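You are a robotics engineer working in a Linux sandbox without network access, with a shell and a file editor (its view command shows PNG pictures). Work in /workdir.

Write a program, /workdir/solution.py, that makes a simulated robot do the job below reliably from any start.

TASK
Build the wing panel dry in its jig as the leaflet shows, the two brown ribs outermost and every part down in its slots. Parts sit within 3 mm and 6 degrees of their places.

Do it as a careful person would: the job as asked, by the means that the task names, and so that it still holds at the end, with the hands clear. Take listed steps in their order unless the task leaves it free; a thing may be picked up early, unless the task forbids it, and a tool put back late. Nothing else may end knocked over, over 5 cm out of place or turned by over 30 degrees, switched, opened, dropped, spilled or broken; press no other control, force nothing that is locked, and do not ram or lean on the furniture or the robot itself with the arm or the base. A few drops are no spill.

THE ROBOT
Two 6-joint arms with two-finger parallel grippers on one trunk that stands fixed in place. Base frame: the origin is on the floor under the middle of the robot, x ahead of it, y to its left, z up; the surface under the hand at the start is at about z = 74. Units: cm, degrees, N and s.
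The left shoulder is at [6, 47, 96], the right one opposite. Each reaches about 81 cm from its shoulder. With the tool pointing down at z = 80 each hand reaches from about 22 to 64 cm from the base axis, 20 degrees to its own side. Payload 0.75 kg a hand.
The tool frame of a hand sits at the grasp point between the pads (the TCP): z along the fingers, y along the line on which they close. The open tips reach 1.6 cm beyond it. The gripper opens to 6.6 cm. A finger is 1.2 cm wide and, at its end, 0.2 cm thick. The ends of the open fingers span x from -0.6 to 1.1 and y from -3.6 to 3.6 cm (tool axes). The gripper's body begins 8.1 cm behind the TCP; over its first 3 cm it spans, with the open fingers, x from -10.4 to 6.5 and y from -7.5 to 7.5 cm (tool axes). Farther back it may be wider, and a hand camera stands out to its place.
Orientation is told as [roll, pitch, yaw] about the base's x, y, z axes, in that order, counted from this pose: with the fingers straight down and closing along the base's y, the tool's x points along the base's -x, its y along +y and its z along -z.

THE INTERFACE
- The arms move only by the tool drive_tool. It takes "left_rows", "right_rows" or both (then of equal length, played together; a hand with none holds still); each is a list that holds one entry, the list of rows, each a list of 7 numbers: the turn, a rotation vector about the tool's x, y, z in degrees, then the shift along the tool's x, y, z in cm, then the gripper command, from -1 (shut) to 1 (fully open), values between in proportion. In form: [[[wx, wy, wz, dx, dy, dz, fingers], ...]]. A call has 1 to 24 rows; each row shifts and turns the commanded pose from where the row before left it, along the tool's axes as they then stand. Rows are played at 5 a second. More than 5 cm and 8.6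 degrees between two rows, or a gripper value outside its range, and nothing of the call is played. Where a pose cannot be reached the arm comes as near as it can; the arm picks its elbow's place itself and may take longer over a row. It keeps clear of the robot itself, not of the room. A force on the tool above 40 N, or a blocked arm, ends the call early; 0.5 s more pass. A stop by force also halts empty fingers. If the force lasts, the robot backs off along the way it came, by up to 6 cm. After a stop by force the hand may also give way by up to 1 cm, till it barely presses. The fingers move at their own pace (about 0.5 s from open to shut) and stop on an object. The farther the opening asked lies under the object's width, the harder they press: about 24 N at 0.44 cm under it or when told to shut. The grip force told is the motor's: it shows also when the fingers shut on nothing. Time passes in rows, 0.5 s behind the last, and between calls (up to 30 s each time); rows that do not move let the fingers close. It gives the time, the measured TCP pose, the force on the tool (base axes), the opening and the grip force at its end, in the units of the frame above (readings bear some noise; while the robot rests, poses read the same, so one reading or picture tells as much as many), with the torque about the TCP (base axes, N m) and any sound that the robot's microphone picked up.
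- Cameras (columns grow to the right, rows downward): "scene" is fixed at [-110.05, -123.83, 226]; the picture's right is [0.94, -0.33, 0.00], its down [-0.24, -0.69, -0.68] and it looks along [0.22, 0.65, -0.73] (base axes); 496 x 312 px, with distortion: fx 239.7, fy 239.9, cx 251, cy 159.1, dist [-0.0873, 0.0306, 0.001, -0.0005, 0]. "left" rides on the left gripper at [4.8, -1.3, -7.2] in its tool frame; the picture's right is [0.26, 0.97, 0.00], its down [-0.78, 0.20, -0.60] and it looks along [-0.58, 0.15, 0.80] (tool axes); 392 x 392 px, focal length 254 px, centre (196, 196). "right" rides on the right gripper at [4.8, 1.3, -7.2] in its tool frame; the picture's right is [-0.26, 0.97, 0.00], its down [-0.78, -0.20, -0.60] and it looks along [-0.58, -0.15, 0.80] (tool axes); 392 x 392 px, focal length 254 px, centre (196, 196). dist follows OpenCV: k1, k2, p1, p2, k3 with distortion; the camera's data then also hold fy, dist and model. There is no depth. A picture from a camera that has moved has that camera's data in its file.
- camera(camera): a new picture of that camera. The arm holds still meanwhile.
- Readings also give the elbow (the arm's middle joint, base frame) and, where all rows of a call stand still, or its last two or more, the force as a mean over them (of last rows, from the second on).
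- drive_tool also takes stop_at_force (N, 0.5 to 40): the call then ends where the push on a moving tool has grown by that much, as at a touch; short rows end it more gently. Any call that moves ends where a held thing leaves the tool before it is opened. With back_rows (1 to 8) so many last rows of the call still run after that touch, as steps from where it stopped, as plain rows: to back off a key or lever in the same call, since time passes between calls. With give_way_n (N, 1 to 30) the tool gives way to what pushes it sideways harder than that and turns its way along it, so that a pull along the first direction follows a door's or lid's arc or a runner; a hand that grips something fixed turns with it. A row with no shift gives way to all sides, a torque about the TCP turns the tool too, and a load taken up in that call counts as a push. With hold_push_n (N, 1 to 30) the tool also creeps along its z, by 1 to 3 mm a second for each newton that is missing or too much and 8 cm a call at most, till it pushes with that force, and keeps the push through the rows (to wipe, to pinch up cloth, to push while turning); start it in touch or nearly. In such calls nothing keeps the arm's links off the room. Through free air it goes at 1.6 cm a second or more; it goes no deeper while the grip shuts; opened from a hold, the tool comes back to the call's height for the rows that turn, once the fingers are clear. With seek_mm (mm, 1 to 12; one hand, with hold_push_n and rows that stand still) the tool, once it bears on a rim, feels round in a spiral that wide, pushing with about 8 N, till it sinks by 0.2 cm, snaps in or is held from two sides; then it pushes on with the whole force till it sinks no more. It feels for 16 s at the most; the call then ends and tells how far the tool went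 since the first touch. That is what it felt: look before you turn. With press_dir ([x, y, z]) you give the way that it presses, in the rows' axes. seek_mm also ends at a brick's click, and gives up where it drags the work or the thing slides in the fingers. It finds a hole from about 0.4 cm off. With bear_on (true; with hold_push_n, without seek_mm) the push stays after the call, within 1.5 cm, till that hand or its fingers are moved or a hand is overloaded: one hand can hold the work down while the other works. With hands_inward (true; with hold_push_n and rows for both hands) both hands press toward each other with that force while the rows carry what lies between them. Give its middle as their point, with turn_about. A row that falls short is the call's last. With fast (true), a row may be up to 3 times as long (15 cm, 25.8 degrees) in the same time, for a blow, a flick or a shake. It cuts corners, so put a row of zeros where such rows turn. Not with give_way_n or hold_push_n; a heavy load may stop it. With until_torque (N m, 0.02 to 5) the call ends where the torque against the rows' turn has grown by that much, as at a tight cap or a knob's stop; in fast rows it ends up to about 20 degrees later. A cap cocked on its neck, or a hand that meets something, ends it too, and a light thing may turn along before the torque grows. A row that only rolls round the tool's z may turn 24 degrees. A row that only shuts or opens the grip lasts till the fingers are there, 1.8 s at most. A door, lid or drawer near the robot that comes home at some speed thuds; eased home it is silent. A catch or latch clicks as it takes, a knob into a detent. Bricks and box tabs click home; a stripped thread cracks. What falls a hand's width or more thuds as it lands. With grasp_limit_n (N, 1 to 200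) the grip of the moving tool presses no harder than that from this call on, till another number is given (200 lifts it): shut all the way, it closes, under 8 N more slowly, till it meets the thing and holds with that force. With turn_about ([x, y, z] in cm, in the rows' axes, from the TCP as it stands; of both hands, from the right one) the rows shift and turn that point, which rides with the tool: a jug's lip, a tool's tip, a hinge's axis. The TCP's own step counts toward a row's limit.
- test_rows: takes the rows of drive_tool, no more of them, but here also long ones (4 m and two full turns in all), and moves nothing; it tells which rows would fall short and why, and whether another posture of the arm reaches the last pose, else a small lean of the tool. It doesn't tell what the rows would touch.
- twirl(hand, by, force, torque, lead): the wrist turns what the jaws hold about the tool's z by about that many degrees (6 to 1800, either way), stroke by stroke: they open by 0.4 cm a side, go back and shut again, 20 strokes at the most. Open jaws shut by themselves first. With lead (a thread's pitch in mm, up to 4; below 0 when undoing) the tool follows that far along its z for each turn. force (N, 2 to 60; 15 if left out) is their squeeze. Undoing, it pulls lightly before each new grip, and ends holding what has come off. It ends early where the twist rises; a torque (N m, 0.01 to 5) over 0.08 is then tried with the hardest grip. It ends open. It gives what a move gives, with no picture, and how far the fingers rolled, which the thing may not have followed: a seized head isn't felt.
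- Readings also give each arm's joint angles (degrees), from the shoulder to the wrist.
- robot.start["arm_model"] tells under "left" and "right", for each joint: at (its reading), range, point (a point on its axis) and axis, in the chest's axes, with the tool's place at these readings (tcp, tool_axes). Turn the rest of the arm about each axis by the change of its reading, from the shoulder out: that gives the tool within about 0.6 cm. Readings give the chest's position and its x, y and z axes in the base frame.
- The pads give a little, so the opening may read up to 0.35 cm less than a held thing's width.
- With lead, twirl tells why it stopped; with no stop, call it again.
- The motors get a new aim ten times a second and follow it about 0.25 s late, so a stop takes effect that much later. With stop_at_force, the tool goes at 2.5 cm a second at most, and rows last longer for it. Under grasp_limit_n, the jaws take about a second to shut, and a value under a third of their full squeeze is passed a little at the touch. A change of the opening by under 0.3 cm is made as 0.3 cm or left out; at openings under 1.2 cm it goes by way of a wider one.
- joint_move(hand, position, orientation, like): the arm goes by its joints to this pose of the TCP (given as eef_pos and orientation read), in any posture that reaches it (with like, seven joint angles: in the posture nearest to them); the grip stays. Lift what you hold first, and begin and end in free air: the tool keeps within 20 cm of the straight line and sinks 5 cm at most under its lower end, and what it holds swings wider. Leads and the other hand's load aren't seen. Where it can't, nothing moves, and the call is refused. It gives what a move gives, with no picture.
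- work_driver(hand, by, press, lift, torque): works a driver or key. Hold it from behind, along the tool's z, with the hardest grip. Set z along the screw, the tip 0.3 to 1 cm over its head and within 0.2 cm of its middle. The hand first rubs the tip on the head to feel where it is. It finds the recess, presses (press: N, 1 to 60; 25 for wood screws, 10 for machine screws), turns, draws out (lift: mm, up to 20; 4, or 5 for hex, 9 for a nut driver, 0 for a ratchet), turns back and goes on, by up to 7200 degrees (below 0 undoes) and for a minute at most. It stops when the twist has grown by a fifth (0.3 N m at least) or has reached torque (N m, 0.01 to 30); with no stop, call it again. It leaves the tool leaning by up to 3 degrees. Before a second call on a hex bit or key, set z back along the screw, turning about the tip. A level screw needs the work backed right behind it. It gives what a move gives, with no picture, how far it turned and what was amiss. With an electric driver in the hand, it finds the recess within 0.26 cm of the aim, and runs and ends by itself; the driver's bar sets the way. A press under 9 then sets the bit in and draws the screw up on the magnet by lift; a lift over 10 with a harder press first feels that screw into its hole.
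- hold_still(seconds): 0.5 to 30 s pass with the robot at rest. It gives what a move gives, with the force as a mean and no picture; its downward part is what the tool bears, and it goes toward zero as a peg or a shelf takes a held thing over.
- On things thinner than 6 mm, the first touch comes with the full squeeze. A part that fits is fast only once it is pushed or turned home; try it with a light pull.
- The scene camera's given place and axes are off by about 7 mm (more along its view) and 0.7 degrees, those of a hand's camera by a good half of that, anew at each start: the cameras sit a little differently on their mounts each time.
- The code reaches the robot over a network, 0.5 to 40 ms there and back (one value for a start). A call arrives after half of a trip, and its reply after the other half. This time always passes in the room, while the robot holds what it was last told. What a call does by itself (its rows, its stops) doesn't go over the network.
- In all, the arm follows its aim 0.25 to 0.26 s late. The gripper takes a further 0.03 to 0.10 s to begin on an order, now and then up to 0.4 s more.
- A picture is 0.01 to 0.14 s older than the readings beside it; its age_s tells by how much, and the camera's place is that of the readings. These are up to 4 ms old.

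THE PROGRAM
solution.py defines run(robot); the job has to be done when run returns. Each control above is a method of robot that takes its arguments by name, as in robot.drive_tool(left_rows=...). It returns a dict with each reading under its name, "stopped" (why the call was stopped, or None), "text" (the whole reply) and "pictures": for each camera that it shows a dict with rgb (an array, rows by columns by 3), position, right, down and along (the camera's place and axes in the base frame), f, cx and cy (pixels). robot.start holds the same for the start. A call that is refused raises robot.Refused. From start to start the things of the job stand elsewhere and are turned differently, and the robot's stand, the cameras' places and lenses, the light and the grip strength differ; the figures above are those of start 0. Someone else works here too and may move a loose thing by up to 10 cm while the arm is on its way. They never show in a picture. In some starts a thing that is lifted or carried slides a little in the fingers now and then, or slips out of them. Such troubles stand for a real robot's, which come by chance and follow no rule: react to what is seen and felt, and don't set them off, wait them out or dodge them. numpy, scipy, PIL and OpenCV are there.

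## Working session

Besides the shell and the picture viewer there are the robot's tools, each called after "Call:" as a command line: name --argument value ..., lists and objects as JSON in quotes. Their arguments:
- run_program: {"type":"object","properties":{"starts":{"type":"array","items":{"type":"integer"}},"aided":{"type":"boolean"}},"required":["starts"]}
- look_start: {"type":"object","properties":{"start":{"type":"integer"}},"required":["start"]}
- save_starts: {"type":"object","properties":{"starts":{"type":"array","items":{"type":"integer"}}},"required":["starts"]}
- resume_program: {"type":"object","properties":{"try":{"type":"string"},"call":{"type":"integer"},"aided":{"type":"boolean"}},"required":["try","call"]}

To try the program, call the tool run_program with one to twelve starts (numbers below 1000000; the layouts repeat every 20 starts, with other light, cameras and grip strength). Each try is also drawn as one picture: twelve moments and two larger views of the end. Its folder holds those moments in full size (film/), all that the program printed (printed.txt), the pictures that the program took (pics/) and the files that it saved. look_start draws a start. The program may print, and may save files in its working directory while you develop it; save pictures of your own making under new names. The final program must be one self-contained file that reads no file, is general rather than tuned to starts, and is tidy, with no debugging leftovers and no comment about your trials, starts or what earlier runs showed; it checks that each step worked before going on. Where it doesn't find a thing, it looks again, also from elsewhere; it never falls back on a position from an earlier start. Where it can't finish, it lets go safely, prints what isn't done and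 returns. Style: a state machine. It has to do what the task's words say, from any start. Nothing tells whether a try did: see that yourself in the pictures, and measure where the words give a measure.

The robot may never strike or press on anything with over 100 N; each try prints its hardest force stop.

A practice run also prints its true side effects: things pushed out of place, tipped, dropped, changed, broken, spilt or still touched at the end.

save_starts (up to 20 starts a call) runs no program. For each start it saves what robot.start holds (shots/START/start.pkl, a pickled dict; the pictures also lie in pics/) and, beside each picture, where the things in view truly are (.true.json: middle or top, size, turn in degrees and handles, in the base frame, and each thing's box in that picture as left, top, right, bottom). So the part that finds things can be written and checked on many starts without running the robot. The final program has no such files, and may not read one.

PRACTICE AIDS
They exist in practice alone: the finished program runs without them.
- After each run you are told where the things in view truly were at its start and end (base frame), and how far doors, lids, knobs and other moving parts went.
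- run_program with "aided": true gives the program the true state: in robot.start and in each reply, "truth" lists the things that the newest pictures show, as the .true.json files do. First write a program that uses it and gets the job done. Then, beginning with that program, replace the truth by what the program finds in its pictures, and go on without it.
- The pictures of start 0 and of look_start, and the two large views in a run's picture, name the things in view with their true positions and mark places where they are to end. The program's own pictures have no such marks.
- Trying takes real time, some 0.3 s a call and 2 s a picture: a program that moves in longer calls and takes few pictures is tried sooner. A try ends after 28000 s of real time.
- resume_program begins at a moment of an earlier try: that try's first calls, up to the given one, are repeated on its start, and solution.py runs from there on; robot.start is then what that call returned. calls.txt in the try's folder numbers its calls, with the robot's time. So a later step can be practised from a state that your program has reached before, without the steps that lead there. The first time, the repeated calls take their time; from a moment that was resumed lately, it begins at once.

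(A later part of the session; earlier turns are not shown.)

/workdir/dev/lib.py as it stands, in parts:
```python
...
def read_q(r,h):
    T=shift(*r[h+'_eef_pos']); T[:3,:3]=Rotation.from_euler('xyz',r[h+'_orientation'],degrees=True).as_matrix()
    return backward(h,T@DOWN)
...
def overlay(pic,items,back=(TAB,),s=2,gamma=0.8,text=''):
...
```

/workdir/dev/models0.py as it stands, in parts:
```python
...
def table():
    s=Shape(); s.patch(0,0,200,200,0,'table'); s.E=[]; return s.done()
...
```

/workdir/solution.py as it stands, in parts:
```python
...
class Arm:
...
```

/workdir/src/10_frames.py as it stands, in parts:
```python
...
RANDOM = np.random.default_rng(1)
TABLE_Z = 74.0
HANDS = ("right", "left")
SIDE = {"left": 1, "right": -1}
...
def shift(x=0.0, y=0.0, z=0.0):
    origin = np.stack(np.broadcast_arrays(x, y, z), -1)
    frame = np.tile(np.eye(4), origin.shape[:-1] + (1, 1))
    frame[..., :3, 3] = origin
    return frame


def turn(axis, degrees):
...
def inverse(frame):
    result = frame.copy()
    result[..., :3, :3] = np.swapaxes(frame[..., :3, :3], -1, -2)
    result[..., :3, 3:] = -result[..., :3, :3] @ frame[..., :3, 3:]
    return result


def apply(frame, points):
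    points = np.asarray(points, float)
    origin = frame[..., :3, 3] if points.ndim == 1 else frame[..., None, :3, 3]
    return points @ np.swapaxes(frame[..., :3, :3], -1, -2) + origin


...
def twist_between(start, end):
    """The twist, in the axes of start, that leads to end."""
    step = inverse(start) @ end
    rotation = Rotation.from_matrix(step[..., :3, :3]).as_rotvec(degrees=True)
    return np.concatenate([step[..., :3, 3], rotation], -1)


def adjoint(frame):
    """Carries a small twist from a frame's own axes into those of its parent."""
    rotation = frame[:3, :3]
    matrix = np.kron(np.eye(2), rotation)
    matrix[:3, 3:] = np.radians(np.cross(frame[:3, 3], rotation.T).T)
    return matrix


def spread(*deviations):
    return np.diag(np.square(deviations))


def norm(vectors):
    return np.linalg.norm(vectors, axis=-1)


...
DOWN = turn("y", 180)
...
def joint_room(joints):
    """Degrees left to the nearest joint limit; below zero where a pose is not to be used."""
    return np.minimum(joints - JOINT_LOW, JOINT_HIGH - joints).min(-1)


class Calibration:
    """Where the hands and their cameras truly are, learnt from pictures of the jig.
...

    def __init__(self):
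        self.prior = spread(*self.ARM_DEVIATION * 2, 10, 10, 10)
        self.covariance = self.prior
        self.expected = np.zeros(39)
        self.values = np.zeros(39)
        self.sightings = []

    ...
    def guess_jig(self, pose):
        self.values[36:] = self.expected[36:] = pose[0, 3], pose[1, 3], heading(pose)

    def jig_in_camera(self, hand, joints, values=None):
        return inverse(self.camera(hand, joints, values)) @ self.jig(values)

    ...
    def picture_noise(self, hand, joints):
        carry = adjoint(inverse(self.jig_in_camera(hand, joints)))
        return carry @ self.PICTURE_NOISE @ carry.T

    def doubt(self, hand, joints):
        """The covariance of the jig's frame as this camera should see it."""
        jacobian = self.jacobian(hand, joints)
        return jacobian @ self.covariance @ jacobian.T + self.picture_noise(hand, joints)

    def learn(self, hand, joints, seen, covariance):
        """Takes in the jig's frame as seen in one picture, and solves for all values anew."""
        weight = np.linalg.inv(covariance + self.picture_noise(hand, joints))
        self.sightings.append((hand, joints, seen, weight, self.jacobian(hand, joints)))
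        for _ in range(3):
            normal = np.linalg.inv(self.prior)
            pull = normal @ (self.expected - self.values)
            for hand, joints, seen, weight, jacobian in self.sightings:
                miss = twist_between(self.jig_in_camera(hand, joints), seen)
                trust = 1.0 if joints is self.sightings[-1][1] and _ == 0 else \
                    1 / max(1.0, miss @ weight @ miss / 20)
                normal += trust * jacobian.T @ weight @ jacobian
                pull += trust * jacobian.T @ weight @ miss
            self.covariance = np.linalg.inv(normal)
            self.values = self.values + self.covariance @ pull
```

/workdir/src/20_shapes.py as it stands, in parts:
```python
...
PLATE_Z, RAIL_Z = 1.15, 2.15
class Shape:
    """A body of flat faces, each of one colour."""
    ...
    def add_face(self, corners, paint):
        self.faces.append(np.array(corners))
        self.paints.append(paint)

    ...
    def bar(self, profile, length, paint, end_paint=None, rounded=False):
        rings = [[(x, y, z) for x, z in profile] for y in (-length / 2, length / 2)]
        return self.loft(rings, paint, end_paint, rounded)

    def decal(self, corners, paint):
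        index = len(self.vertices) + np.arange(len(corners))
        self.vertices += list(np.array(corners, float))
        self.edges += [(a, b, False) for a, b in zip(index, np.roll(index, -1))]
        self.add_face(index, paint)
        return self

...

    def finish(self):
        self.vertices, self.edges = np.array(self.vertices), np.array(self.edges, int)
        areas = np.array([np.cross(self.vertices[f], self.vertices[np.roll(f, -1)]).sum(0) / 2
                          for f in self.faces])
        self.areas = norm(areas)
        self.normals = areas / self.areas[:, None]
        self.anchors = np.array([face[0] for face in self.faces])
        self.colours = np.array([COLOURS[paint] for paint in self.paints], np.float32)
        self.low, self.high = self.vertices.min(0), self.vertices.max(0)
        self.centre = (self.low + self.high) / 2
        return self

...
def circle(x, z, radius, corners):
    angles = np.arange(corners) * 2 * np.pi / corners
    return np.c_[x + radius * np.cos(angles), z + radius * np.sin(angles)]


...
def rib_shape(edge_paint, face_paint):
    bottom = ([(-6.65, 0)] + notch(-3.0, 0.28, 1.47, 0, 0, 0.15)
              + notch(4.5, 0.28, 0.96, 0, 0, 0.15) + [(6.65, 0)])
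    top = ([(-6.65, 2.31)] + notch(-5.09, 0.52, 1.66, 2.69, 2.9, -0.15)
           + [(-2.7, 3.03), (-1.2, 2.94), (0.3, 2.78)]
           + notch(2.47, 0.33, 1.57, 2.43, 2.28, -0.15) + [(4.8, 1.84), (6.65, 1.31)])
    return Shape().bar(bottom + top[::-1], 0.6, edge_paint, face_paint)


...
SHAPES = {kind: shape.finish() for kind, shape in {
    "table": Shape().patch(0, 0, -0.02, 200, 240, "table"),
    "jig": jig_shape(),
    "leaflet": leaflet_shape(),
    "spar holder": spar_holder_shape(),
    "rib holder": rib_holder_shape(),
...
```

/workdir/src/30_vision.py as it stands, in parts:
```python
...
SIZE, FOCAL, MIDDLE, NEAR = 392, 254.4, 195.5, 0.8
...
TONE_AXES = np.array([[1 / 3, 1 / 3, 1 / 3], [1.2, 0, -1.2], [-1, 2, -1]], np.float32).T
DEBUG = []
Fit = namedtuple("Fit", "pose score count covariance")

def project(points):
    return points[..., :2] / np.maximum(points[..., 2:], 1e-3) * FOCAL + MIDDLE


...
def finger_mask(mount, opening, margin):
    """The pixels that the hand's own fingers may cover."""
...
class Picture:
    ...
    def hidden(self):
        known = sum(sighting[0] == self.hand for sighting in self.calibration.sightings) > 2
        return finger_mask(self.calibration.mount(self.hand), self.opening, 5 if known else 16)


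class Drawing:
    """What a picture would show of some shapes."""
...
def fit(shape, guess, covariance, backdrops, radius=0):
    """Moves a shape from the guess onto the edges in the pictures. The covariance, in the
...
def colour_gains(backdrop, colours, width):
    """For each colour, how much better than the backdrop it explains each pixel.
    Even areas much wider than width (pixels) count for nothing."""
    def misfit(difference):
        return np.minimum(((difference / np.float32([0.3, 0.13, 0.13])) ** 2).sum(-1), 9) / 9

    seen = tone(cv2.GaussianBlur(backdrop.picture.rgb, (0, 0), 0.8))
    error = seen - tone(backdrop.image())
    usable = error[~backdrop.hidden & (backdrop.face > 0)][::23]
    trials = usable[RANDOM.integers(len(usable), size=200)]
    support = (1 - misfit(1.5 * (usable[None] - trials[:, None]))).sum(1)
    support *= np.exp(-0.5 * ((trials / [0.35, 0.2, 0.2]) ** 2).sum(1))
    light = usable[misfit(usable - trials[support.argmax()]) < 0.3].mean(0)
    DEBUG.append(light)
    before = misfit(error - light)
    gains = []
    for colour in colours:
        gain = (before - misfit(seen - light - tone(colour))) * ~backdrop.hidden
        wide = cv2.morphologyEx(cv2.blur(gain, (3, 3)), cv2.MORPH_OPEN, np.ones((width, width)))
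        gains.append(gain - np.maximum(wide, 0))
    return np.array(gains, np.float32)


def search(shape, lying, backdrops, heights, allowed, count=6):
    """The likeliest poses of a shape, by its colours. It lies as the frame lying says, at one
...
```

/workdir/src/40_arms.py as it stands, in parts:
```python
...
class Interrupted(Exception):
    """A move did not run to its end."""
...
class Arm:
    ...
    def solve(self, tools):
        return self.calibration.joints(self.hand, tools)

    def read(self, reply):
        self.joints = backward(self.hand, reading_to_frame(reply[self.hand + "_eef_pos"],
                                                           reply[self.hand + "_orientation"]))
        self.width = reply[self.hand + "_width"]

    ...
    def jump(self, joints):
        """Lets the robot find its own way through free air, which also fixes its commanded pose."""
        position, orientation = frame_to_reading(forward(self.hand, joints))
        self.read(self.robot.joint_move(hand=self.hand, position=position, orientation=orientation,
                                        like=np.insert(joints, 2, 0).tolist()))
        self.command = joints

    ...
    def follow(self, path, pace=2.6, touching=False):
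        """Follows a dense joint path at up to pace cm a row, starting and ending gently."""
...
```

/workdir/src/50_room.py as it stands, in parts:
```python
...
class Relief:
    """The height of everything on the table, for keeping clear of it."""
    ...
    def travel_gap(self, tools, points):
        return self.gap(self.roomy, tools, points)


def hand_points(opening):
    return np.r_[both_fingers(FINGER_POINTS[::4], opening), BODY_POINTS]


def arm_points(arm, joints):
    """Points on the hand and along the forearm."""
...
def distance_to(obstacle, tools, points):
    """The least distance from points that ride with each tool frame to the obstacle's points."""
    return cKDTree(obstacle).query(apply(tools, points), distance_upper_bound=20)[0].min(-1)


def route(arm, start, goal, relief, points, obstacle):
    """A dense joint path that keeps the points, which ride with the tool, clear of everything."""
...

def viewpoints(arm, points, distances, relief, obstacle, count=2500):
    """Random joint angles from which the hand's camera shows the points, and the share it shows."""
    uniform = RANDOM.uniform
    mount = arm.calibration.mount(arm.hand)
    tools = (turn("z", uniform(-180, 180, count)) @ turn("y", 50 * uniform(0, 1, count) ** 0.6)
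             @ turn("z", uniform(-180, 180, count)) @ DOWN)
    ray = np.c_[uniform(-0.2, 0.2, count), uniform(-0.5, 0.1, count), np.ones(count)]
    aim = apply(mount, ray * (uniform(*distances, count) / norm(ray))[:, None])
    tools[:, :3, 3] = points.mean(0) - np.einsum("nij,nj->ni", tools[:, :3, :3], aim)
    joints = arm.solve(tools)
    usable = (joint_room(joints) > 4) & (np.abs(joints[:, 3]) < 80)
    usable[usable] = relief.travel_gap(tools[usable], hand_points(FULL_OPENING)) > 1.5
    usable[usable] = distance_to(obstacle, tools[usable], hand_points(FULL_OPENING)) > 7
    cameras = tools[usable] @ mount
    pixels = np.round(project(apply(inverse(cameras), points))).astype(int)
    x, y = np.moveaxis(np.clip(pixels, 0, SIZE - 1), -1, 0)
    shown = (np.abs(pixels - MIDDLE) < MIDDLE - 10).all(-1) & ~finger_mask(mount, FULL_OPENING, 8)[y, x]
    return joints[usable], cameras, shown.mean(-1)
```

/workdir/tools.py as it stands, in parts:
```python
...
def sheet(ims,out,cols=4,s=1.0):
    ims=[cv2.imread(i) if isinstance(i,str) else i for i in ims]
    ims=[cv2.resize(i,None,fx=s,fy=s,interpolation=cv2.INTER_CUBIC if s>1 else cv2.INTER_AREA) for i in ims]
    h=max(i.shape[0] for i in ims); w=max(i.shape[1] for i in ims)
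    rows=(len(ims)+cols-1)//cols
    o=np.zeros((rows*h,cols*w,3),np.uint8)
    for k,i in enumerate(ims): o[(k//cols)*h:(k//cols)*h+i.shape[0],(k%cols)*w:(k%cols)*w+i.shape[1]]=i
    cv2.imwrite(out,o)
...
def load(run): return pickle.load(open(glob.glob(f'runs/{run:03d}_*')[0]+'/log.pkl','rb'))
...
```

View /workdir/tmp/a.png

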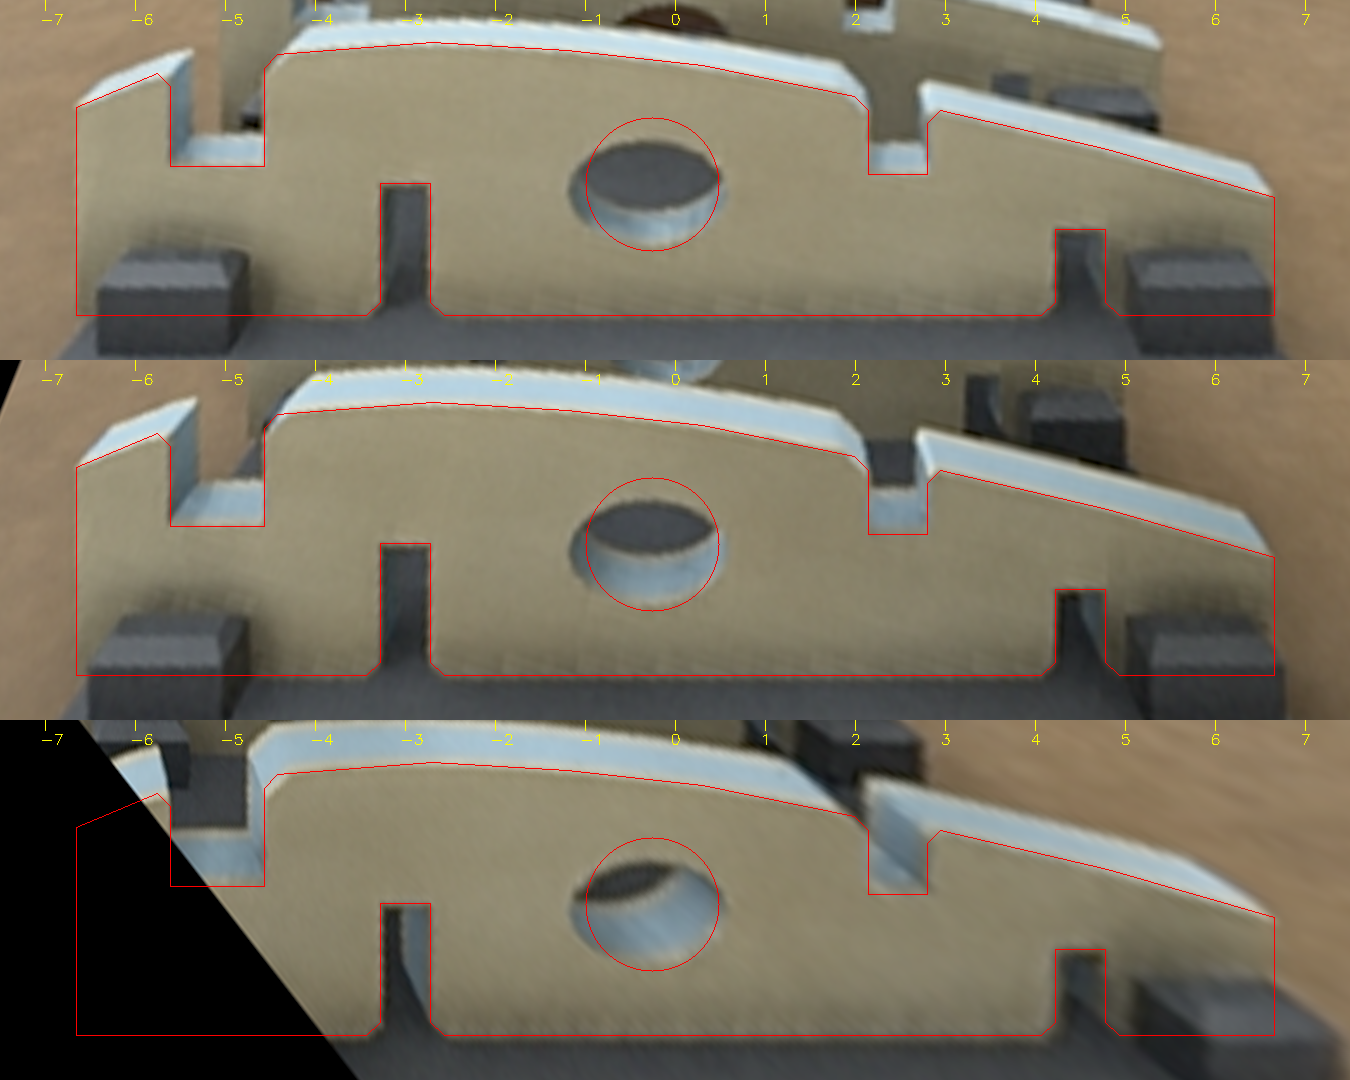

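```bash
cd /workdir && python3 - <<'E'
import re
p='src/10_frames.py'; s=open(p).read()
a=s.index('        for _ in range(3):\n            normal = np.linalg.inv(self.prior)')
s=s[:a]+'''        for patience in (np.inf, 60, 20):
            normal = np.linalg.inv(self.prior)
            pull = normal @ (self.expected - self.values)
            for hand, joints, seen, weight, jacobian in self.sightings:
                miss = twist_between(self.jig_in_camera(hand, joints), seen)
                trust = 1 / max(1.0, miss @ weight @ miss / patience)
                normal += trust * jacobian.T @ weight @ jacobian
                pull += trust * jacobian.T @ weight @ miss
            self.covariance = np.linalg.inv(normal)
            self.values = self.values + self.covariance @ pull

    def count(self, hand):
        return sum(sighting[0] == hand for sighting in self.sightings)


'''
s=s.replace('''    def __init__(self):
        self.prior = spread(*self.ARM_DEVIATION * 2, 10, 10, 10)
        self.covariance''','''    def __init__(self):
        self.prior = spread(*self.ARM_DEVIATION * 2, 10, 10, 10)
        self.forget()

    def forget(self):
        self.covariance''')
open(p,'w').write(s)

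p='src/20_shapes.py'; s=open(p).read()
s=s.replace('''    return Shape().bar(bottom + top[::-1], 0.6, edge_paint, face_paint)
''','''    shape = Shape().bar(bottom + top[::-1], 0.6, edge_paint, face_paint)
    for side in (-1, 1):
        hole = circle(0, 0, 1, 10)[::-side] * [0.9, 0.58] + [-0.3, 1.38]
        shape.decal(np.insert(hole, 1, 0.31 * side, 1), edge_paint)
    return shape
''')
s=s.replace('''    def finish(self):
''','''    def include(self, other, pose):
        first = len(self.vertices)
        self.vertices += list(apply(pose, other.vertices))
        self.edges += list(other.edges + [first, first, 0])
        for face, paint in zip(other.faces, other.paints):
            self.add_face(face + first, paint)
        return self

    def finish(self):
''')
open(p,'w').write(s)

p='src/30_vision.py'; s=open(p).read()
s=s.replace("DEBUG = []\n","").replace("    DEBUG.append(light)\n","")
s=s.replace('''        known = sum(sighting[0] == self.hand for sighting in self.calibration.sightings) > 2
        return finger_mask(self.calibration.mount(self.hand), self.opening, 5 if known else 16)
''','''        margin = 5 if self.calibration.count(self.hand) > 3 else 16
        return finger_mask(self.calibration.mount(self.hand), self.opening, margin)
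''')
open(p,'w').write(s)

p='src/50_room.py'; s=open(p).read()
a=s.index('def viewpoints')
s=s[:a]+'''def viewpoints(arm, points, distances, relief, obstacle, count=3000):
    """Random joint angles that aim the hand's camera at the points, with the camera's frames
    and how well each shows each point: not at all, or the better the nearer and steeper."""
    uniform = RANDOM.uniform
    mount = arm.calibration.mount(arm.hand)
    tools = (turn("z", uniform(-180, 180, count)) @ turn("y", 55 * uniform(0, 1, count) ** 0.6)
             @ turn("z", uniform(-180, 180, count)) @ DOWN)
    ray = np.c_[uniform(-0.2, 0.2, count), uniform(-0.5, 0.1, count), np.ones(count)]
    aim = apply(mount, ray * (uniform(*distances, count) / norm(ray))[:, None])
    targets = (RANDOM.choice(points, count) + points.mean(0) * (len(points) < 100)) / (1 + (len(points) < 100))
    tools[:, :3, 3] = targets - np.einsum("nij,nj->ni", tools[:, :3, :3], aim)
    joints = arm.solve(tools)
    usable = (joint_room(joints) > 4) & (np.abs(joints[:, 3]) < 80)
    usable[usable] = relief.travel_gap(tools[usable], hand_points(FULL_OPENING)) > 1.5
    usable[usable] = distance_to(obstacle, tools[usable], hand_points(FULL_OPENING)) > 7
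    cameras = tools[usable] @ mount
    seen = apply(inverse(cameras), points)
    pixels = np.round(project(seen)).astype(int)
    x, y = np.moveaxis(np.clip(pixels, 0, SIZE - 1), -1, 0)
    shown = (np.abs(pixels - MIDDLE) < MIDDLE - 10).all(-1) & ~finger_mask(mount, FULL_OPENING, 8)[y, x]
    steepness = (cameras[:, 2, 3:] - points[:, 2]) / norm(seen)
    return joints[usable], cameras, (shown * np.minimum(1, steepness / 0.75) ** 2
                                     * np.minimum(1, distances[1] / norm(seen)) ** 2)


'''
open(p,'w').write(s)
E
cat > src/60_bench.py <<'E'
# ---------------------------------------------------------------- the bench

KIT = {"spar holder": 1, "rib holder": 1, "strip holder": 1, "main spar": 1, "rear spar": 1,
       "end rib": 2, "foam rib": 5, "servo mount": 2, "carbon tube": 1, "stringer": 1,
       "leading edge": 1, "trailing edge": 1}
SLOTS = {"spar holder": [(("main spar", "rear spar"), shift(2, 0, 0.58)),
                         (("rear spar", "main spar"), shift(-2, 0, 0.58))],
         "rib holder": [(("foam rib", "end rib"), shift(0, 3.5 * k, 0.58)) for k in range(-3, 4)],
         "strip holder": [(("carbon tube",), shift(8.2, 0, 1.4)), (("stringer",), shift(4.2, 0, 1.4)),
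                          (("leading edge",), shift(-0.55, 0, 1.4)),
                          (("trailing edge",), shift(-6.8, 0, 1.4))]}
HALF_TURN = turn("z", 180)
SURE = 0.33


class Thing:
    def __init__(self, kind, pose):
        self.kind, self.shape, self.pose = kind, SHAPES[kind], pose


def filled(holder):
    """A holder as one shape with the parts that it is made for."""
    shape = Shape().include(SHAPES[holder], np.eye(4))
    for kinds, slot in SLOTS[holder]:
        if kinds[0] != "trailing edge":
            shape.include(SHAPES[kinds[0]], slot)
    return shape.finish()


def strength(result):
    return (result.score - 0.15) * result.count ** 0.5


class Bench:
    """What is known of the things on the table."""

    LEAFLET_X = 11.0

    def __init__(self, calibration):
        self.calibration, self.things = calibration, []

    def items(self, *left_out):
        items = [(SHAPES["jig"], self.calibration.jig())] if self.calibration.sightings else []
        return items + [(thing.shape, thing.pose) for thing in self.things if thing not in left_out]

    def relief(self, *left_out):
        jig = self.calibration.jig() if self.calibration.sightings else shift(50, -8, TABLE_Z)
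        return Relief(self.items(*left_out), jig @ shift(self.LEAFLET_X))

    def backdrops(self, pictures, *left_out):
        items = [(SHAPES["table"], shift(50, 0, TABLE_Z))] + self.items(*left_out)
        return [Drawing(picture, items) for picture in pictures]

    def missing(self, kind):
        return KIT[kind] - sum(thing.kind == kind for thing in self.things)

    def find_jig(self, picture):
        """Searches one picture for the jig, with a camera that is still off by some degrees."""
        backdrops = self.backdrops([picture])
        doubt = spread(1.5, 1.5, 1, 3, 3, 3)
        guesses = search(SHAPES["jig"], np.eye(4), backdrops, [TABLE_Z],
                         lambda p: (np.abs(p[:, 0] - 52) < 15) & (np.abs(p[:, 3]) < 35))
        results = [fit(SHAPES["jig"], guess, doubt, backdrops, 30) for guess in guesses]
        if not results:
            return False
        best = max(results, key=strength)
        best = max((fit(SHAPES["jig"], best.pose @ shift(y=y), doubt, backdrops, 20)
                    for y in (-10, -5, 0, 5, 10)), key=strength)
        if best.score < SURE or best.count < 200:
            return False
        self.calibration.guess_jig(best.pose)
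        self.calibration.learn(picture.hand, picture.joints, inverse(picture.camera) @ best.pose,
                               best.covariance)
        return True

    def learn_from(self, picture):
        """Improves the calibration by the jig in a picture; tells whether that showed it."""
        calibration = self.calibration
        items = [(SHAPES["table"], shift(50, 0, TABLE_Z))] + self.items()[1:]
        backdrops = [Drawing(picture, items)]
        doubt = calibration.doubt(picture.hand, picture.joints)
        radius = 40 if calibration.count(picture.hand) < 3 else 16
        best = Fit(None, 0, 0, None)
        for widening in (1, 2, 4)[:3 if radius == 40 else 1]:
            best = max(best, fit(SHAPES["jig"], calibration.jig(), doubt * widening + spread(*[0.2] * 6),
                                 backdrops, radius), key=strength)
            if best.score > 0.5:
                break
        if best.score < SURE or best.count < 150:
            return False
        best = fit(SHAPES["jig"], best.pose, spread(2, 2, 2, 5, 5, 5), backdrops)
        calibration.learn(picture.hand, picture.joints, inverse(picture.camera) @ best.pose,
                          best.covariance)
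        return True
E
cat > src/90_builder.py <<'E'
# ---------------------------------------------------------------- the state machine

def grid(xs, ys, z, step):
    x, y = np.meshgrid(np.arange(xs[0], xs[1] + 0.1, step), np.arange(ys[0], ys[1] + 0.1, step))
    return np.c_[x.ravel(), y.ravel(), np.full(x.size, z)]


class Builder:
    """Each state is a method that returns the next state."""

    def __init__(self, robot):
        self.calibration = Calibration()
        self.bench = Bench(self.calibration)
        self.arms = {hand: Arm(robot, hand, self.calibration) for hand in HANDS}

    def run(self):
        state = self.start
        while state:
            state = state()

    def other(self, arm):
        return self.arms["left" if arm.hand == "right" else "right"]

    def obstacle(self, arm):
        return arm_points(self.other(arm), self.other(arm).joints)

    def resting_joints(self, arm):
        return arm.solve(shift(34, 56 * SIDE[arm.hand], 102) @ DOWN)

    def travel(self, arm, joints):
        path = route(arm, arm.joints, joints, self.bench.relief(), hand_points(arm.opening),
                     self.obstacle(arm))
        if path is None:
            raise Interrupted("no free way")
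        arm.follow(path)

    def look(self, arm, points, distances, worth=lambda joints, cameras, shown: shown.mean(1)):
        """Takes a picture from where it is worth most, and tells how well it shows each point."""
        relief, obstacle = self.bench.relief(), self.obstacle(arm)
        arm.opening = FULL_OPENING
        joints, cameras, shown = viewpoints(arm, points, distances, relief, obstacle)
        if len(joints):
            values = worth(joints, cameras, shown)
            values = values * (1 - np.abs(joints - arm.joints).max(1) / 1500)
            for k in np.argsort(-values)[:8]:
                path = route(arm, arm.joints, joints[k], relief, hand_points(FULL_OPENING), obstacle)
                if path is not None:
                    arm.follow(path)
                    return arm.picture(), shown[k]
        raise Interrupted("no place to look from")

    def start(self):
        for arm in self.arms.values():
            arm.jump(self.resting_joints(arm))
        return self.find_jig

    def find_jig(self):
        self.calibration.forget()
        points = grid((42, 64), (-38, 22), TABLE_Z, 5)
        unseen = np.ones(len(points))
        for _ in range(5):
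            picture, shown = self.look(self.arms["right"], points, (35, 50), lambda j, c, s: s @ unseen)
            if self.bench.find_jig(picture):
                return self.calibrate
            unseen *= 1 - 0.7 * shown
        return None

    def calibrate(self):
        for hand, arm in self.arms.items():
            for _ in range(12):
                if self.calibration.count(hand) >= 7:
                    break
                points = apply(self.calibration.jig(), grid((-10, 10), (-18, 18), RAIL_Z, 4))
                ends = np.abs(apply(inverse(self.calibration.jig()), points)[:, 1]) > 11

                def worth(joints, cameras, shown):
                    doubt = self.calibration.doubt(hand, joints)
                    news = np.linalg.slogdet(doubt)[1] - np.linalg.slogdet(
                        self.calibration.picture_noise(hand, joints))[1]
                    return news * np.minimum(1, shown[:, ends].mean(1) / 0.35) ** 2

                self.bench.learn_from(self.look(arm, points, (18, 32), worth)[0])
            self.travel(arm, self.resting_joints(arm))
        return self.survey

    def survey(self):
        points = grid((26, 70), (-72, 56), TABLE_Z + 1, 4)
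        local = apply(inverse(self.calibration.jig()), points)
        points = points[(local[:, 0] < -11) | (np.abs(local[:, 1]) > 20)]
        need, pictures = np.full(len(points), 1.6), []
        for hand, arm in self.arms.items():
            mine = points[:, 1] * SIDE[hand] > -1
            for _ in range(5):
                picture, shown = self.look(arm, points, (25, 38),
                                           lambda j, c, s: np.minimum(s, need)[:, mine].sum(1))
                need = np.maximum(need - shown, 0)
                pictures.append(picture)
                print(hand, need[mine].mean(), (need[mine] > 1).mean())
            self.travel(arm, self.resting_joints(arm))
        self.pictures = pictures
        return None


def run(robot):
    Builder(robot).run()
E
python3 - <<'E'
p='/workdir/src/10_frames.py'; s=open(p).read()
s=s.replace('''    rotation = frame[:3, :3]
    matrix = np.kron(np.eye(2), rotation)
    matrix[:3, 3:] = np.radians(np.cross(frame[:3, 3], rotation.T).T)
    return matrix
''','''    matrix = np.zeros(frame.shape[:-2] + (6, 6))
    matrix[..., :3, :3] = matrix[..., 3:, 3:] = frame[..., :3, :3]
    matrix[..., :3, 3:] = np.radians(np.cross(frame[..., :3, 3:], frame[..., :3, :3], axis=-2))
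    return matrix


def carried(covariance, matrix):
    return matrix @ covariance @ np.swapaxes(matrix, -1, -2)
''')
s=s.replace('''        carry = adjoint(inverse(self.jig_in_camera(hand, joints)))
        return carry @ self.PICTURE_NOISE @ carry.T
''','''        return carried(self.PICTURE_NOISE, adjoint(inverse(self.jig_in_camera(hand, joints))))
''')
s=s.replace('''        jacobian = self.jacobian(hand, joints)
        return jacobian @ self.covariance @ jacobian.T + self.picture_noise(hand, joints)
''','''        return (carried(self.covariance, self.jacobian(hand, joints))
                + self.picture_noise(hand, joints))
''')
open(p,'w').write(s)
E
cat > dev/rec.py <<'E'


# ---- development only
import pickle as _pickle, time as _time, traceback as _tb
class _Recorder:
    def __init__(s, robot):
        s.r = robot; s.start = robot.start; s.Refused = robot.Refused; s.n = 0; s.clock = 0
        s.f = open('log.pkl', 'wb'); _pickle.dump(('start', {}, robot.start), s.f)
    def __getattr__(s, name):
        def call(**k):
            try: r = getattr(s.r, name)(**k)
            except s.Refused as e:
                _pickle.dump((name, k, str(e)), s.f); print('REFUSED', name, e); raise
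            s.n += 1; s.clock = r.get('clock', s.clock)
            _pickle.dump((name, k, r), s.f); s.f.flush()
            if r.get('stopped'): print('  STOPPED', s.n, r['stopped'])
            return r
        return call
_plain_run = run
def run(robot):
    rec = _Recorder(robot); b = Builder(rec); np.set_printoptions(suppress=True, precision=2, linewidth=200)
    if 'watch' in globals(): watch(b, rec)
    try: b.run()
    except Exception: print(_tb.format_exc())
    print('calls', rec.n, 'clock', rec.clock, 'cpu', round(_time.process_time()))
    _pickle.dump(dict(values=b.calibration.values, sightings=b.calibration.sightings, expected=b.calibration.expected, covariance=b.calibration.covariance,
                      things=[(t.kind, t.pose) for t in b.bench.things]), open('end.pkl', 'wb'))
E
cat > dev/watch.py <<'E'


def watch(b, rec):
    g = globals()
    learn = Calibration.learn
    def learn2(s, hand, joints, seen, cov):
        before = twist_between(s.jig_in_camera(hand, joints), seen); learn(s, hand, joints, seen, cov)
        print('  learn', rec.n, hand, before, twist_between(s.jig_in_camera(hand, joints), seen))
    Calibration.learn = learn2
    fit0 = g['fit']
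    def fit2(shape, *a, **k):
        r = fit0(shape, *a, **k)
        if shape is SHAPES['jig']: print('   jig fit', round(float(r.score), 2), r.count)
        return r
    g['fit'] = fit2
E
cat > mk <<'E'
#!/bin/sh
# ./mk dev|final
cd /workdir
if [ "$1" = final ]; then cat src/*.py > solution.py; else cat src/*.py dev/rec.py dev/watch.py $2 > solution.py; fi
python3 -m py_compile solution.py && wc -l solution.py
E
chmod +x mk; ./mk dev
```

```text
1305 solution.py
```

Call:
run_program --starts '[1]' --aided true

```text
start 1: the program ran to its end; ended at 175 s after 67 calls; force stops 0; side effects: none; picture: runs/009_start1/film.png
truly, at the start (base frame, cm): main spar middle [34.0, -18.0, 76.0], turned -87.0 degrees; rear spar middle [30.0, -18.2, 75.5], turned -87.0 degrees; end rib middle [55.4, 19.2, 76.1], turned -97.0 degrees; foam core rib middle [56.2, 26.1, 76.1], turned -97.0 degrees; foam core rib middle [55.8, 22.6, 76.1], turned -97.0 degrees; foam core rib middle [55.0, 15.7, 76.1], turned -97.0 degrees; foam core rib middle [54.5, 12.2, 76.1], turned -97.0 degrees; foam core rib middle [53.7, 5.3, 76.1], turned -97.0 degrees; end rib middle [54.1, 8.7, 76.1], turned -97.0 degrees; servo mount middle [32.7, 22.1, 75.5], turned -77.0 degrees; servo mount middle [34.6, 7.6, 75.5], turned 170.0 degrees; carbon tube middle [41.7, -43.5, 75.9], turned 6.0 degrees; spruce stringer middle [42.1, -47.5, 75.8], turned 6.0 degrees; leading edge strip middle [47.2, -66.6, 75.1], turned -176.0 degrees; trailing edge strip middle [43.3, -58.4, 76.0], turned 6.0 degrees; rib holder middle [55.0, 15.7, 74.7], turned -97.0 degrees
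truly, at the end (base frame, cm): main spar middle [34.0, -18.0, 76.0], turned -87.0 degrees; rear spar middle [30.0, -18.2, 75.5], turned -87.0 degrees; end rib middle [55.4, 19.2, 76.1], turned -97.0 degrees; foam core rib middle [56.2, 26.1, 76.1], turned -97.0 degrees; foam core rib middle [55.8, 22.6, 76.1], turned -97.0 degrees; foam core rib middle [55.0, 15.7, 76.1], turned -97.0 degrees; foam core rib middle [54.5, 12.2, 76.1], turned -97.0 degrees; foam core rib middle [53.7, 5.3, 76.1], turned -97.0 degrees; end rib middle [54.1, 8.7, 76.1], turned -97.0 degrees; servo mount middle [32.7, 22.1, 75.5], turned -77.0 degrees; servo mount middle [34.6, 7.6, 75.5], turned 170.0 degrees; carbon tube middle [41.7, -43.5, 75.9], turned 6.0 degrees; spruce stringer middle [42.1, -47.5, 75.8], turned 6.0 degrees; leading edge strip middle [47.2, -66.6, 75.1], turned -176.0 degrees; trailing edge strip middle [43.3, -58.4, 76.0], turned 6.0 degrees; strip holder middle [42.6, -51.7, 75.0], turned -84.0 degrees
truly, parts that move: blue mailer left inner wall turns from 90 (shut) to 0 (open) degrees: 0 at the start, 0 to 0 on the way, 0 at the end; blue mailer left wall top turns from 90 (shut) to 0 (open) degrees: 0 at the start, 0 to 0 on the way, 0 at the end; blue mailer left back ear turns from 90 (shut) to 0 (open) degrees: 0 at the start, 0 to 0 on the way, 0 at the end; blue mailer left outer wall turns from 90 (shut) to 0 (open) degrees: -0 at the start, -0 to -0 on the way, -0 at the end; blue mailer left front ear turns from 90 (shut) to 0 (open) degrees: -0 at the start, -0 to -0 on the way, -0 at the end; door lever turns from 0 (shut) to 40 (open) degrees: -0 at the start, -0 to -0 on the way, -0 at the end
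  jig fit 0.13 641
   jig fit 0.13 769
   jig fit 0.34 911
   jig fit 0.11 943
   jig fit 0.12 961
  learn 4 right [-0.    0.    0.07 -1.93  0.46 -0.01] [-0.   -0.   -0.   -0.01  0.01 -0.  ]
   jig fit 0.6 926
   jig fit 0.6 922
  learn 7 right [ 1.1   1.32  0.57  1.98 -2.09  1.8 ] [-0.    0.    0.    0.02  0.01  0.01]
   jig fit 0.49 1138
   jig fit 0.49 1144
   jig fit 0.49 1139
   jig fit 0.49 1144
  learn 9 right [-0.13 -0.09 -0.18 -0.63  0.35  0.23] [-0.01 -0.   -0.01 -0.02  0.02  0.  ]
   jig fit 0.53 1021
   jig fit 0.56 958
  learn 12 right [-0.05  0.03 -0.05 -0.09  0.21 -0.11] [-0.02  0.01 -0.02 -0.04  0.1  -0.04]
   jig fit 0.49 1241
   jig fit 0.49 1242
  learn 14 right [ 0.07  0.09  0.04 -0.05  0.21  0.09] [ 0.03  0.02  0.01 -0.01  0.12  0.07]
   jig fit 0.46 933
   jig fit 0.46 930
  learn 18 right [-0.   -0.08 -0.02 -0.15  0.19 -0.05] [-0.01 -0.04 -0.   -0.08  0.15 -0.02]
   jig fit 0.56 866
   jig fit 0.56 862
  learn 21 right [ 0.02 -0.05 -0.02 -0.2  -0.16 -0.07] [ 0.01 -0.03 -0.01 -0.14 -0.14 -0.04]
   jig fit 0.47 999
   jig fit 0.47 1001
   jig fit 0.47 1004
   jig fit 0.47 1000
  learn 25 left [ 0.91 -1.56  1.29 -2.06  0.01  2.36] [ 0. -0. -0.  0. -0.  0.]
   jig fit 0.48 822
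   jig fit 0.48 820
   jig fit 0.48 819
   jig fit 0.48 819
  learn 28 left [ 0.11  0.39 -0.09  0.79 -0.5  -0.14] [ 0.    0.   -0.01  0.03 -0.03 -0.  ]
   jig fit 0.56 899
   jig fit 0.56 901
  learn 30 left [-0.05  0.07 -0.01 -0.17  0.01 -0.32] [-0.03  0.01  0.01 -0.01 -0.04 -0.08]
   jig fit 0.53 1084
   jig fit 0.53 1086
  learn 32 left [-0.05 -0.04 -0.01  0.07 -0.23  0.11] [-0.02 -0.03 -0.    0.06 -0.09  0.08]
   jig fit 0.51 874
   jig fit 0.52 863
  learn 35 left [ 0.14 -0.13  0.02 -0.1   0.08 -0.07] [ 0.04 -0.06 -0.01 -0.04  0.04 -0.03]
   jig fit 0.5 1297
   jig fit 0.5 1295
  learn 37 left [-0.08  0.03 -0.06  0.04 -0.14 -0.07] [-0.04  0.02 -0.02  0.04 -0.04 -0.05]
   jig fit 0.46 1133
   jig fit 0.46 1123
  learn 40 left [0.06 0.08 0.03 0.23 0.06 0.04] [0.02 0.07 0.03 0.17 0.07 0.02]
right 1.0351060978323934 0.4391891891891892
right 0.6143200568430182 0.2905405405405405
right 0.40172275582556466 0.10135135135135136
right 0.20824678850176254 0.013513513513513514
right 0.07233678576999819 0.006756756756756757
left 0.9416226798708478 0.37790697674418605
left 0.5212648853481955 0.22093023255813954
left 0.29650297568007766 0.09302325581395349
left 0.13983780831951834 0.023255813953488372
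left 0.05268092321272728 0.011627906976744186
calls 67 clock 174.5 cpu 13
```

```bash
cd /workdir && cat >> dev/lib.py <<'E'
def rd(run,start=None):
    d=sorted(glob.glob(f'/workdir/runs/{run:03d}_start{"*" if start is None else start}'))[0]; f=open(d+'/log.pkl','rb'); L=[]
    while True:
        try: L.append(pickle.load(f))
        except (EOFError,pickle.UnpicklingError): break
    try: E=pickle.load(open(d+'/end.pkl','rb'))
    except Exception: E=None
    return L,E
def restore(E):
    cal=Calibration(); cal.values=E['values']; cal.sightings=E['sightings']; cal.expected=E['expected']; cal.covariance=E['covariance']; return cal
def pictures(L,cal):
    out=[]; last=L[0][2]
    for n,(name,k,r) in enumerate(L):
        if isinstance(r,str): continue
        if name=='camera':
            h=k['camera']; p=Picture(r['pictures'][h]['rgb'],h,read_q(last,h),last[h+'_width'],cal); p.n=n; p.truth=r.get('truth'); p.raw=r['pictures'][h]; out.append(p)
        else: last=r
    return out
E
python3 - <<'E'
import sys; sys.path.insert(0,'dev')
from lib import *
for k in range(20):
    S=pickle.load(open(f'shots/{k}/start.pkl','rb')); print(k,[(S['pictures'][h]['f'],S['pictures'][h]['cx'],S['pictures'][h]['cy'],S['pictures'][h].get('dist'),S['pictures'][h]['rgb'].shape) for h in HANDS], S['chest position'])
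L,E=rd(9); cal=restore(E); P=pictures(L,cal); print(cal.values, np.sqrt(np.diag(cal.covariance)))
print(L[4][2].keys(), L[4][2]['text'])
sheet([overlay(p,[(SHAPES['jig'],cal.jig())],s=1,text=str(p.n)) for p in P],'tmp/a.png',6,0.85)
E
```

```text
0 [(254.4, 196.0, 196.0, None, (392, 392, 3)), (254.4, 196.0, 196.0, None, (392, 392, 3))] [0.01, -0.01, 96.0]
1 [(254.4, 196.0, 196.0, None, (392, 392, 3)), (254.4, 196.0, 196.0, None, (392, 392, 3))] [-0.0, -0.01, 96.0]
2 [(254.4, 196.0, 196.0, None, (392, 392, 3)), (254.4, 196.0, 196.0, None, (392, 392, 3))] [-0.01, -0.02, 95.99]
3 [(254.4, 196.0, 196.0, None, (392, 392, 3)), (254.4, 196.0, 196.0, None, (392, 392, 3))] [-0.01, 0.0, 95.99]
4 [(254.4, 196.0, 196.0, None, (392, 392, 3)), (254.4, 196.0, 196.0, None, (392, 392, 3))] [0.0, -0.01, 95.98]
5 [(254.4, 196.0, 196.0, None, (392, 392, 3)), (254.4, 196.0, 196.0, None, (392, 392, 3))] [0.01, -0.01, 96.0]
6 [(254.4, 196.0, 196.0, None, (392, 392, 3)), (254.4, 196.0, 196.0, None, (392, 392, 3))] [0.01, 0.01, 96.0]
7 [(254.4, 196.0, 196.0, None, (392, 392, 3)), (254.4, 196.0, 196.0, None, (392, 392, 3))] [-0.01, 0.02, 96.01]
8 [(254.4, 196.0, 196.0, None, (392, 392, 3)), (254.4, 196.0, 196.0, None, (392, 392, 3))] [-0.01, 0.01, 96.0]
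9 [(254.4, 196.0, 196.0, None, (392, 392, 3)), (254.4, 196.0, 196.0, None, (392, 392, 3))] [-0.01, -0.01, 96.0]
10 [(254.4, 196.0, 196.0, None, (392, 392, 3)), (254.4, 196.0, 196.0, None, (392, 392, 3))] [0.0, -0.01, 96.0]
11 [(254.4, 196.0, 196.0, None, (392, 392, 3)), (254.4, 196.0, 196.0, None, (392, 392, 3))] [0.01, 0.01, 96.01]
12 [(254.4, 196.0, 196.0, None, (392, 392, 3)), (254.4, 196.0, 196.0, None, (392, 392, 3))] [-0.02, 0.0, 96.01]
13 [(254.4, 196.0, 196.0, None, (392, 392, 3)), (254.4, 196.0, 196.0, None, (392, 392, 3))] [0.01, -0.0, 95.99]
14 [(254.4, 196.0, 196.0, None, (392, 392, 3)), (254.4, 196.0, 196.0, None, (392, 392, 3))] [0.02, 0.01, 96.01]
15 [(254.4, 196.0, 196.0, None, (392, 392, 3)), (254.4, 196.0, 196.0, None, (392, 392, 3))] [-0.0, 0.01, 95.99]
16 [(254.4, 196.0, 196.0, None, (392, 392, 3)), (254.4, 196.0, 196.0, None, (392, 392, 3))] [0.0, 0.02, 95.98]
17 [(254.4, 196.0, 196.0, None, (392, 392, 3)), (254.4, 196.0, 196.0, None, (392, 392, 3))] [0.01, 0.0, 96.01]
18 [(254.4, 196.0, 196.0, None, (392, 392, 3)), (254.4, 196.0, 196.0, None, (392, 392, 3))] [0.0, -0.01, 95.99]
19 [(254.4, 196.0, 196.0, None, (392, 392, 3)), (254.4, 196.0, 196.0, None, (392, 392, 3))] [0.01, -0.01, 96.02]
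[  0.15   0.02   0.28  -0.11   0.29   0.23  -0.15  -0.24  -0.19  -1.1    2.35  -1.56   0.07   0.12   0.13   0.19   0.52   0.08   0.04  -0.04  -0.01  -0.04   0.01  -0.13  -0.17   0.62  -0.02   2.38
  -0.69  -2.52  -0.07  -0.12  -0.07   0.15  -0.65  -0.08  51.14 -18.     0.52] [0.04 0.02 0.03 0.04 0.29 0.39 0.49 0.21 0.13 0.04 0.04 0.49 0.6  0.29 0.09 0.1  0.11 0.43 0.05 0.03 0.03 0.04 0.29 0.39 0.49 0.1  0.07 0.03 0.04 0.49 0.6  0.29 0.06 0.05 0.08 0.43 0.51 0.43 0.41]
dict_keys(['stopped', 'text', 'taken', 'truth', 'pictures']) taken
```

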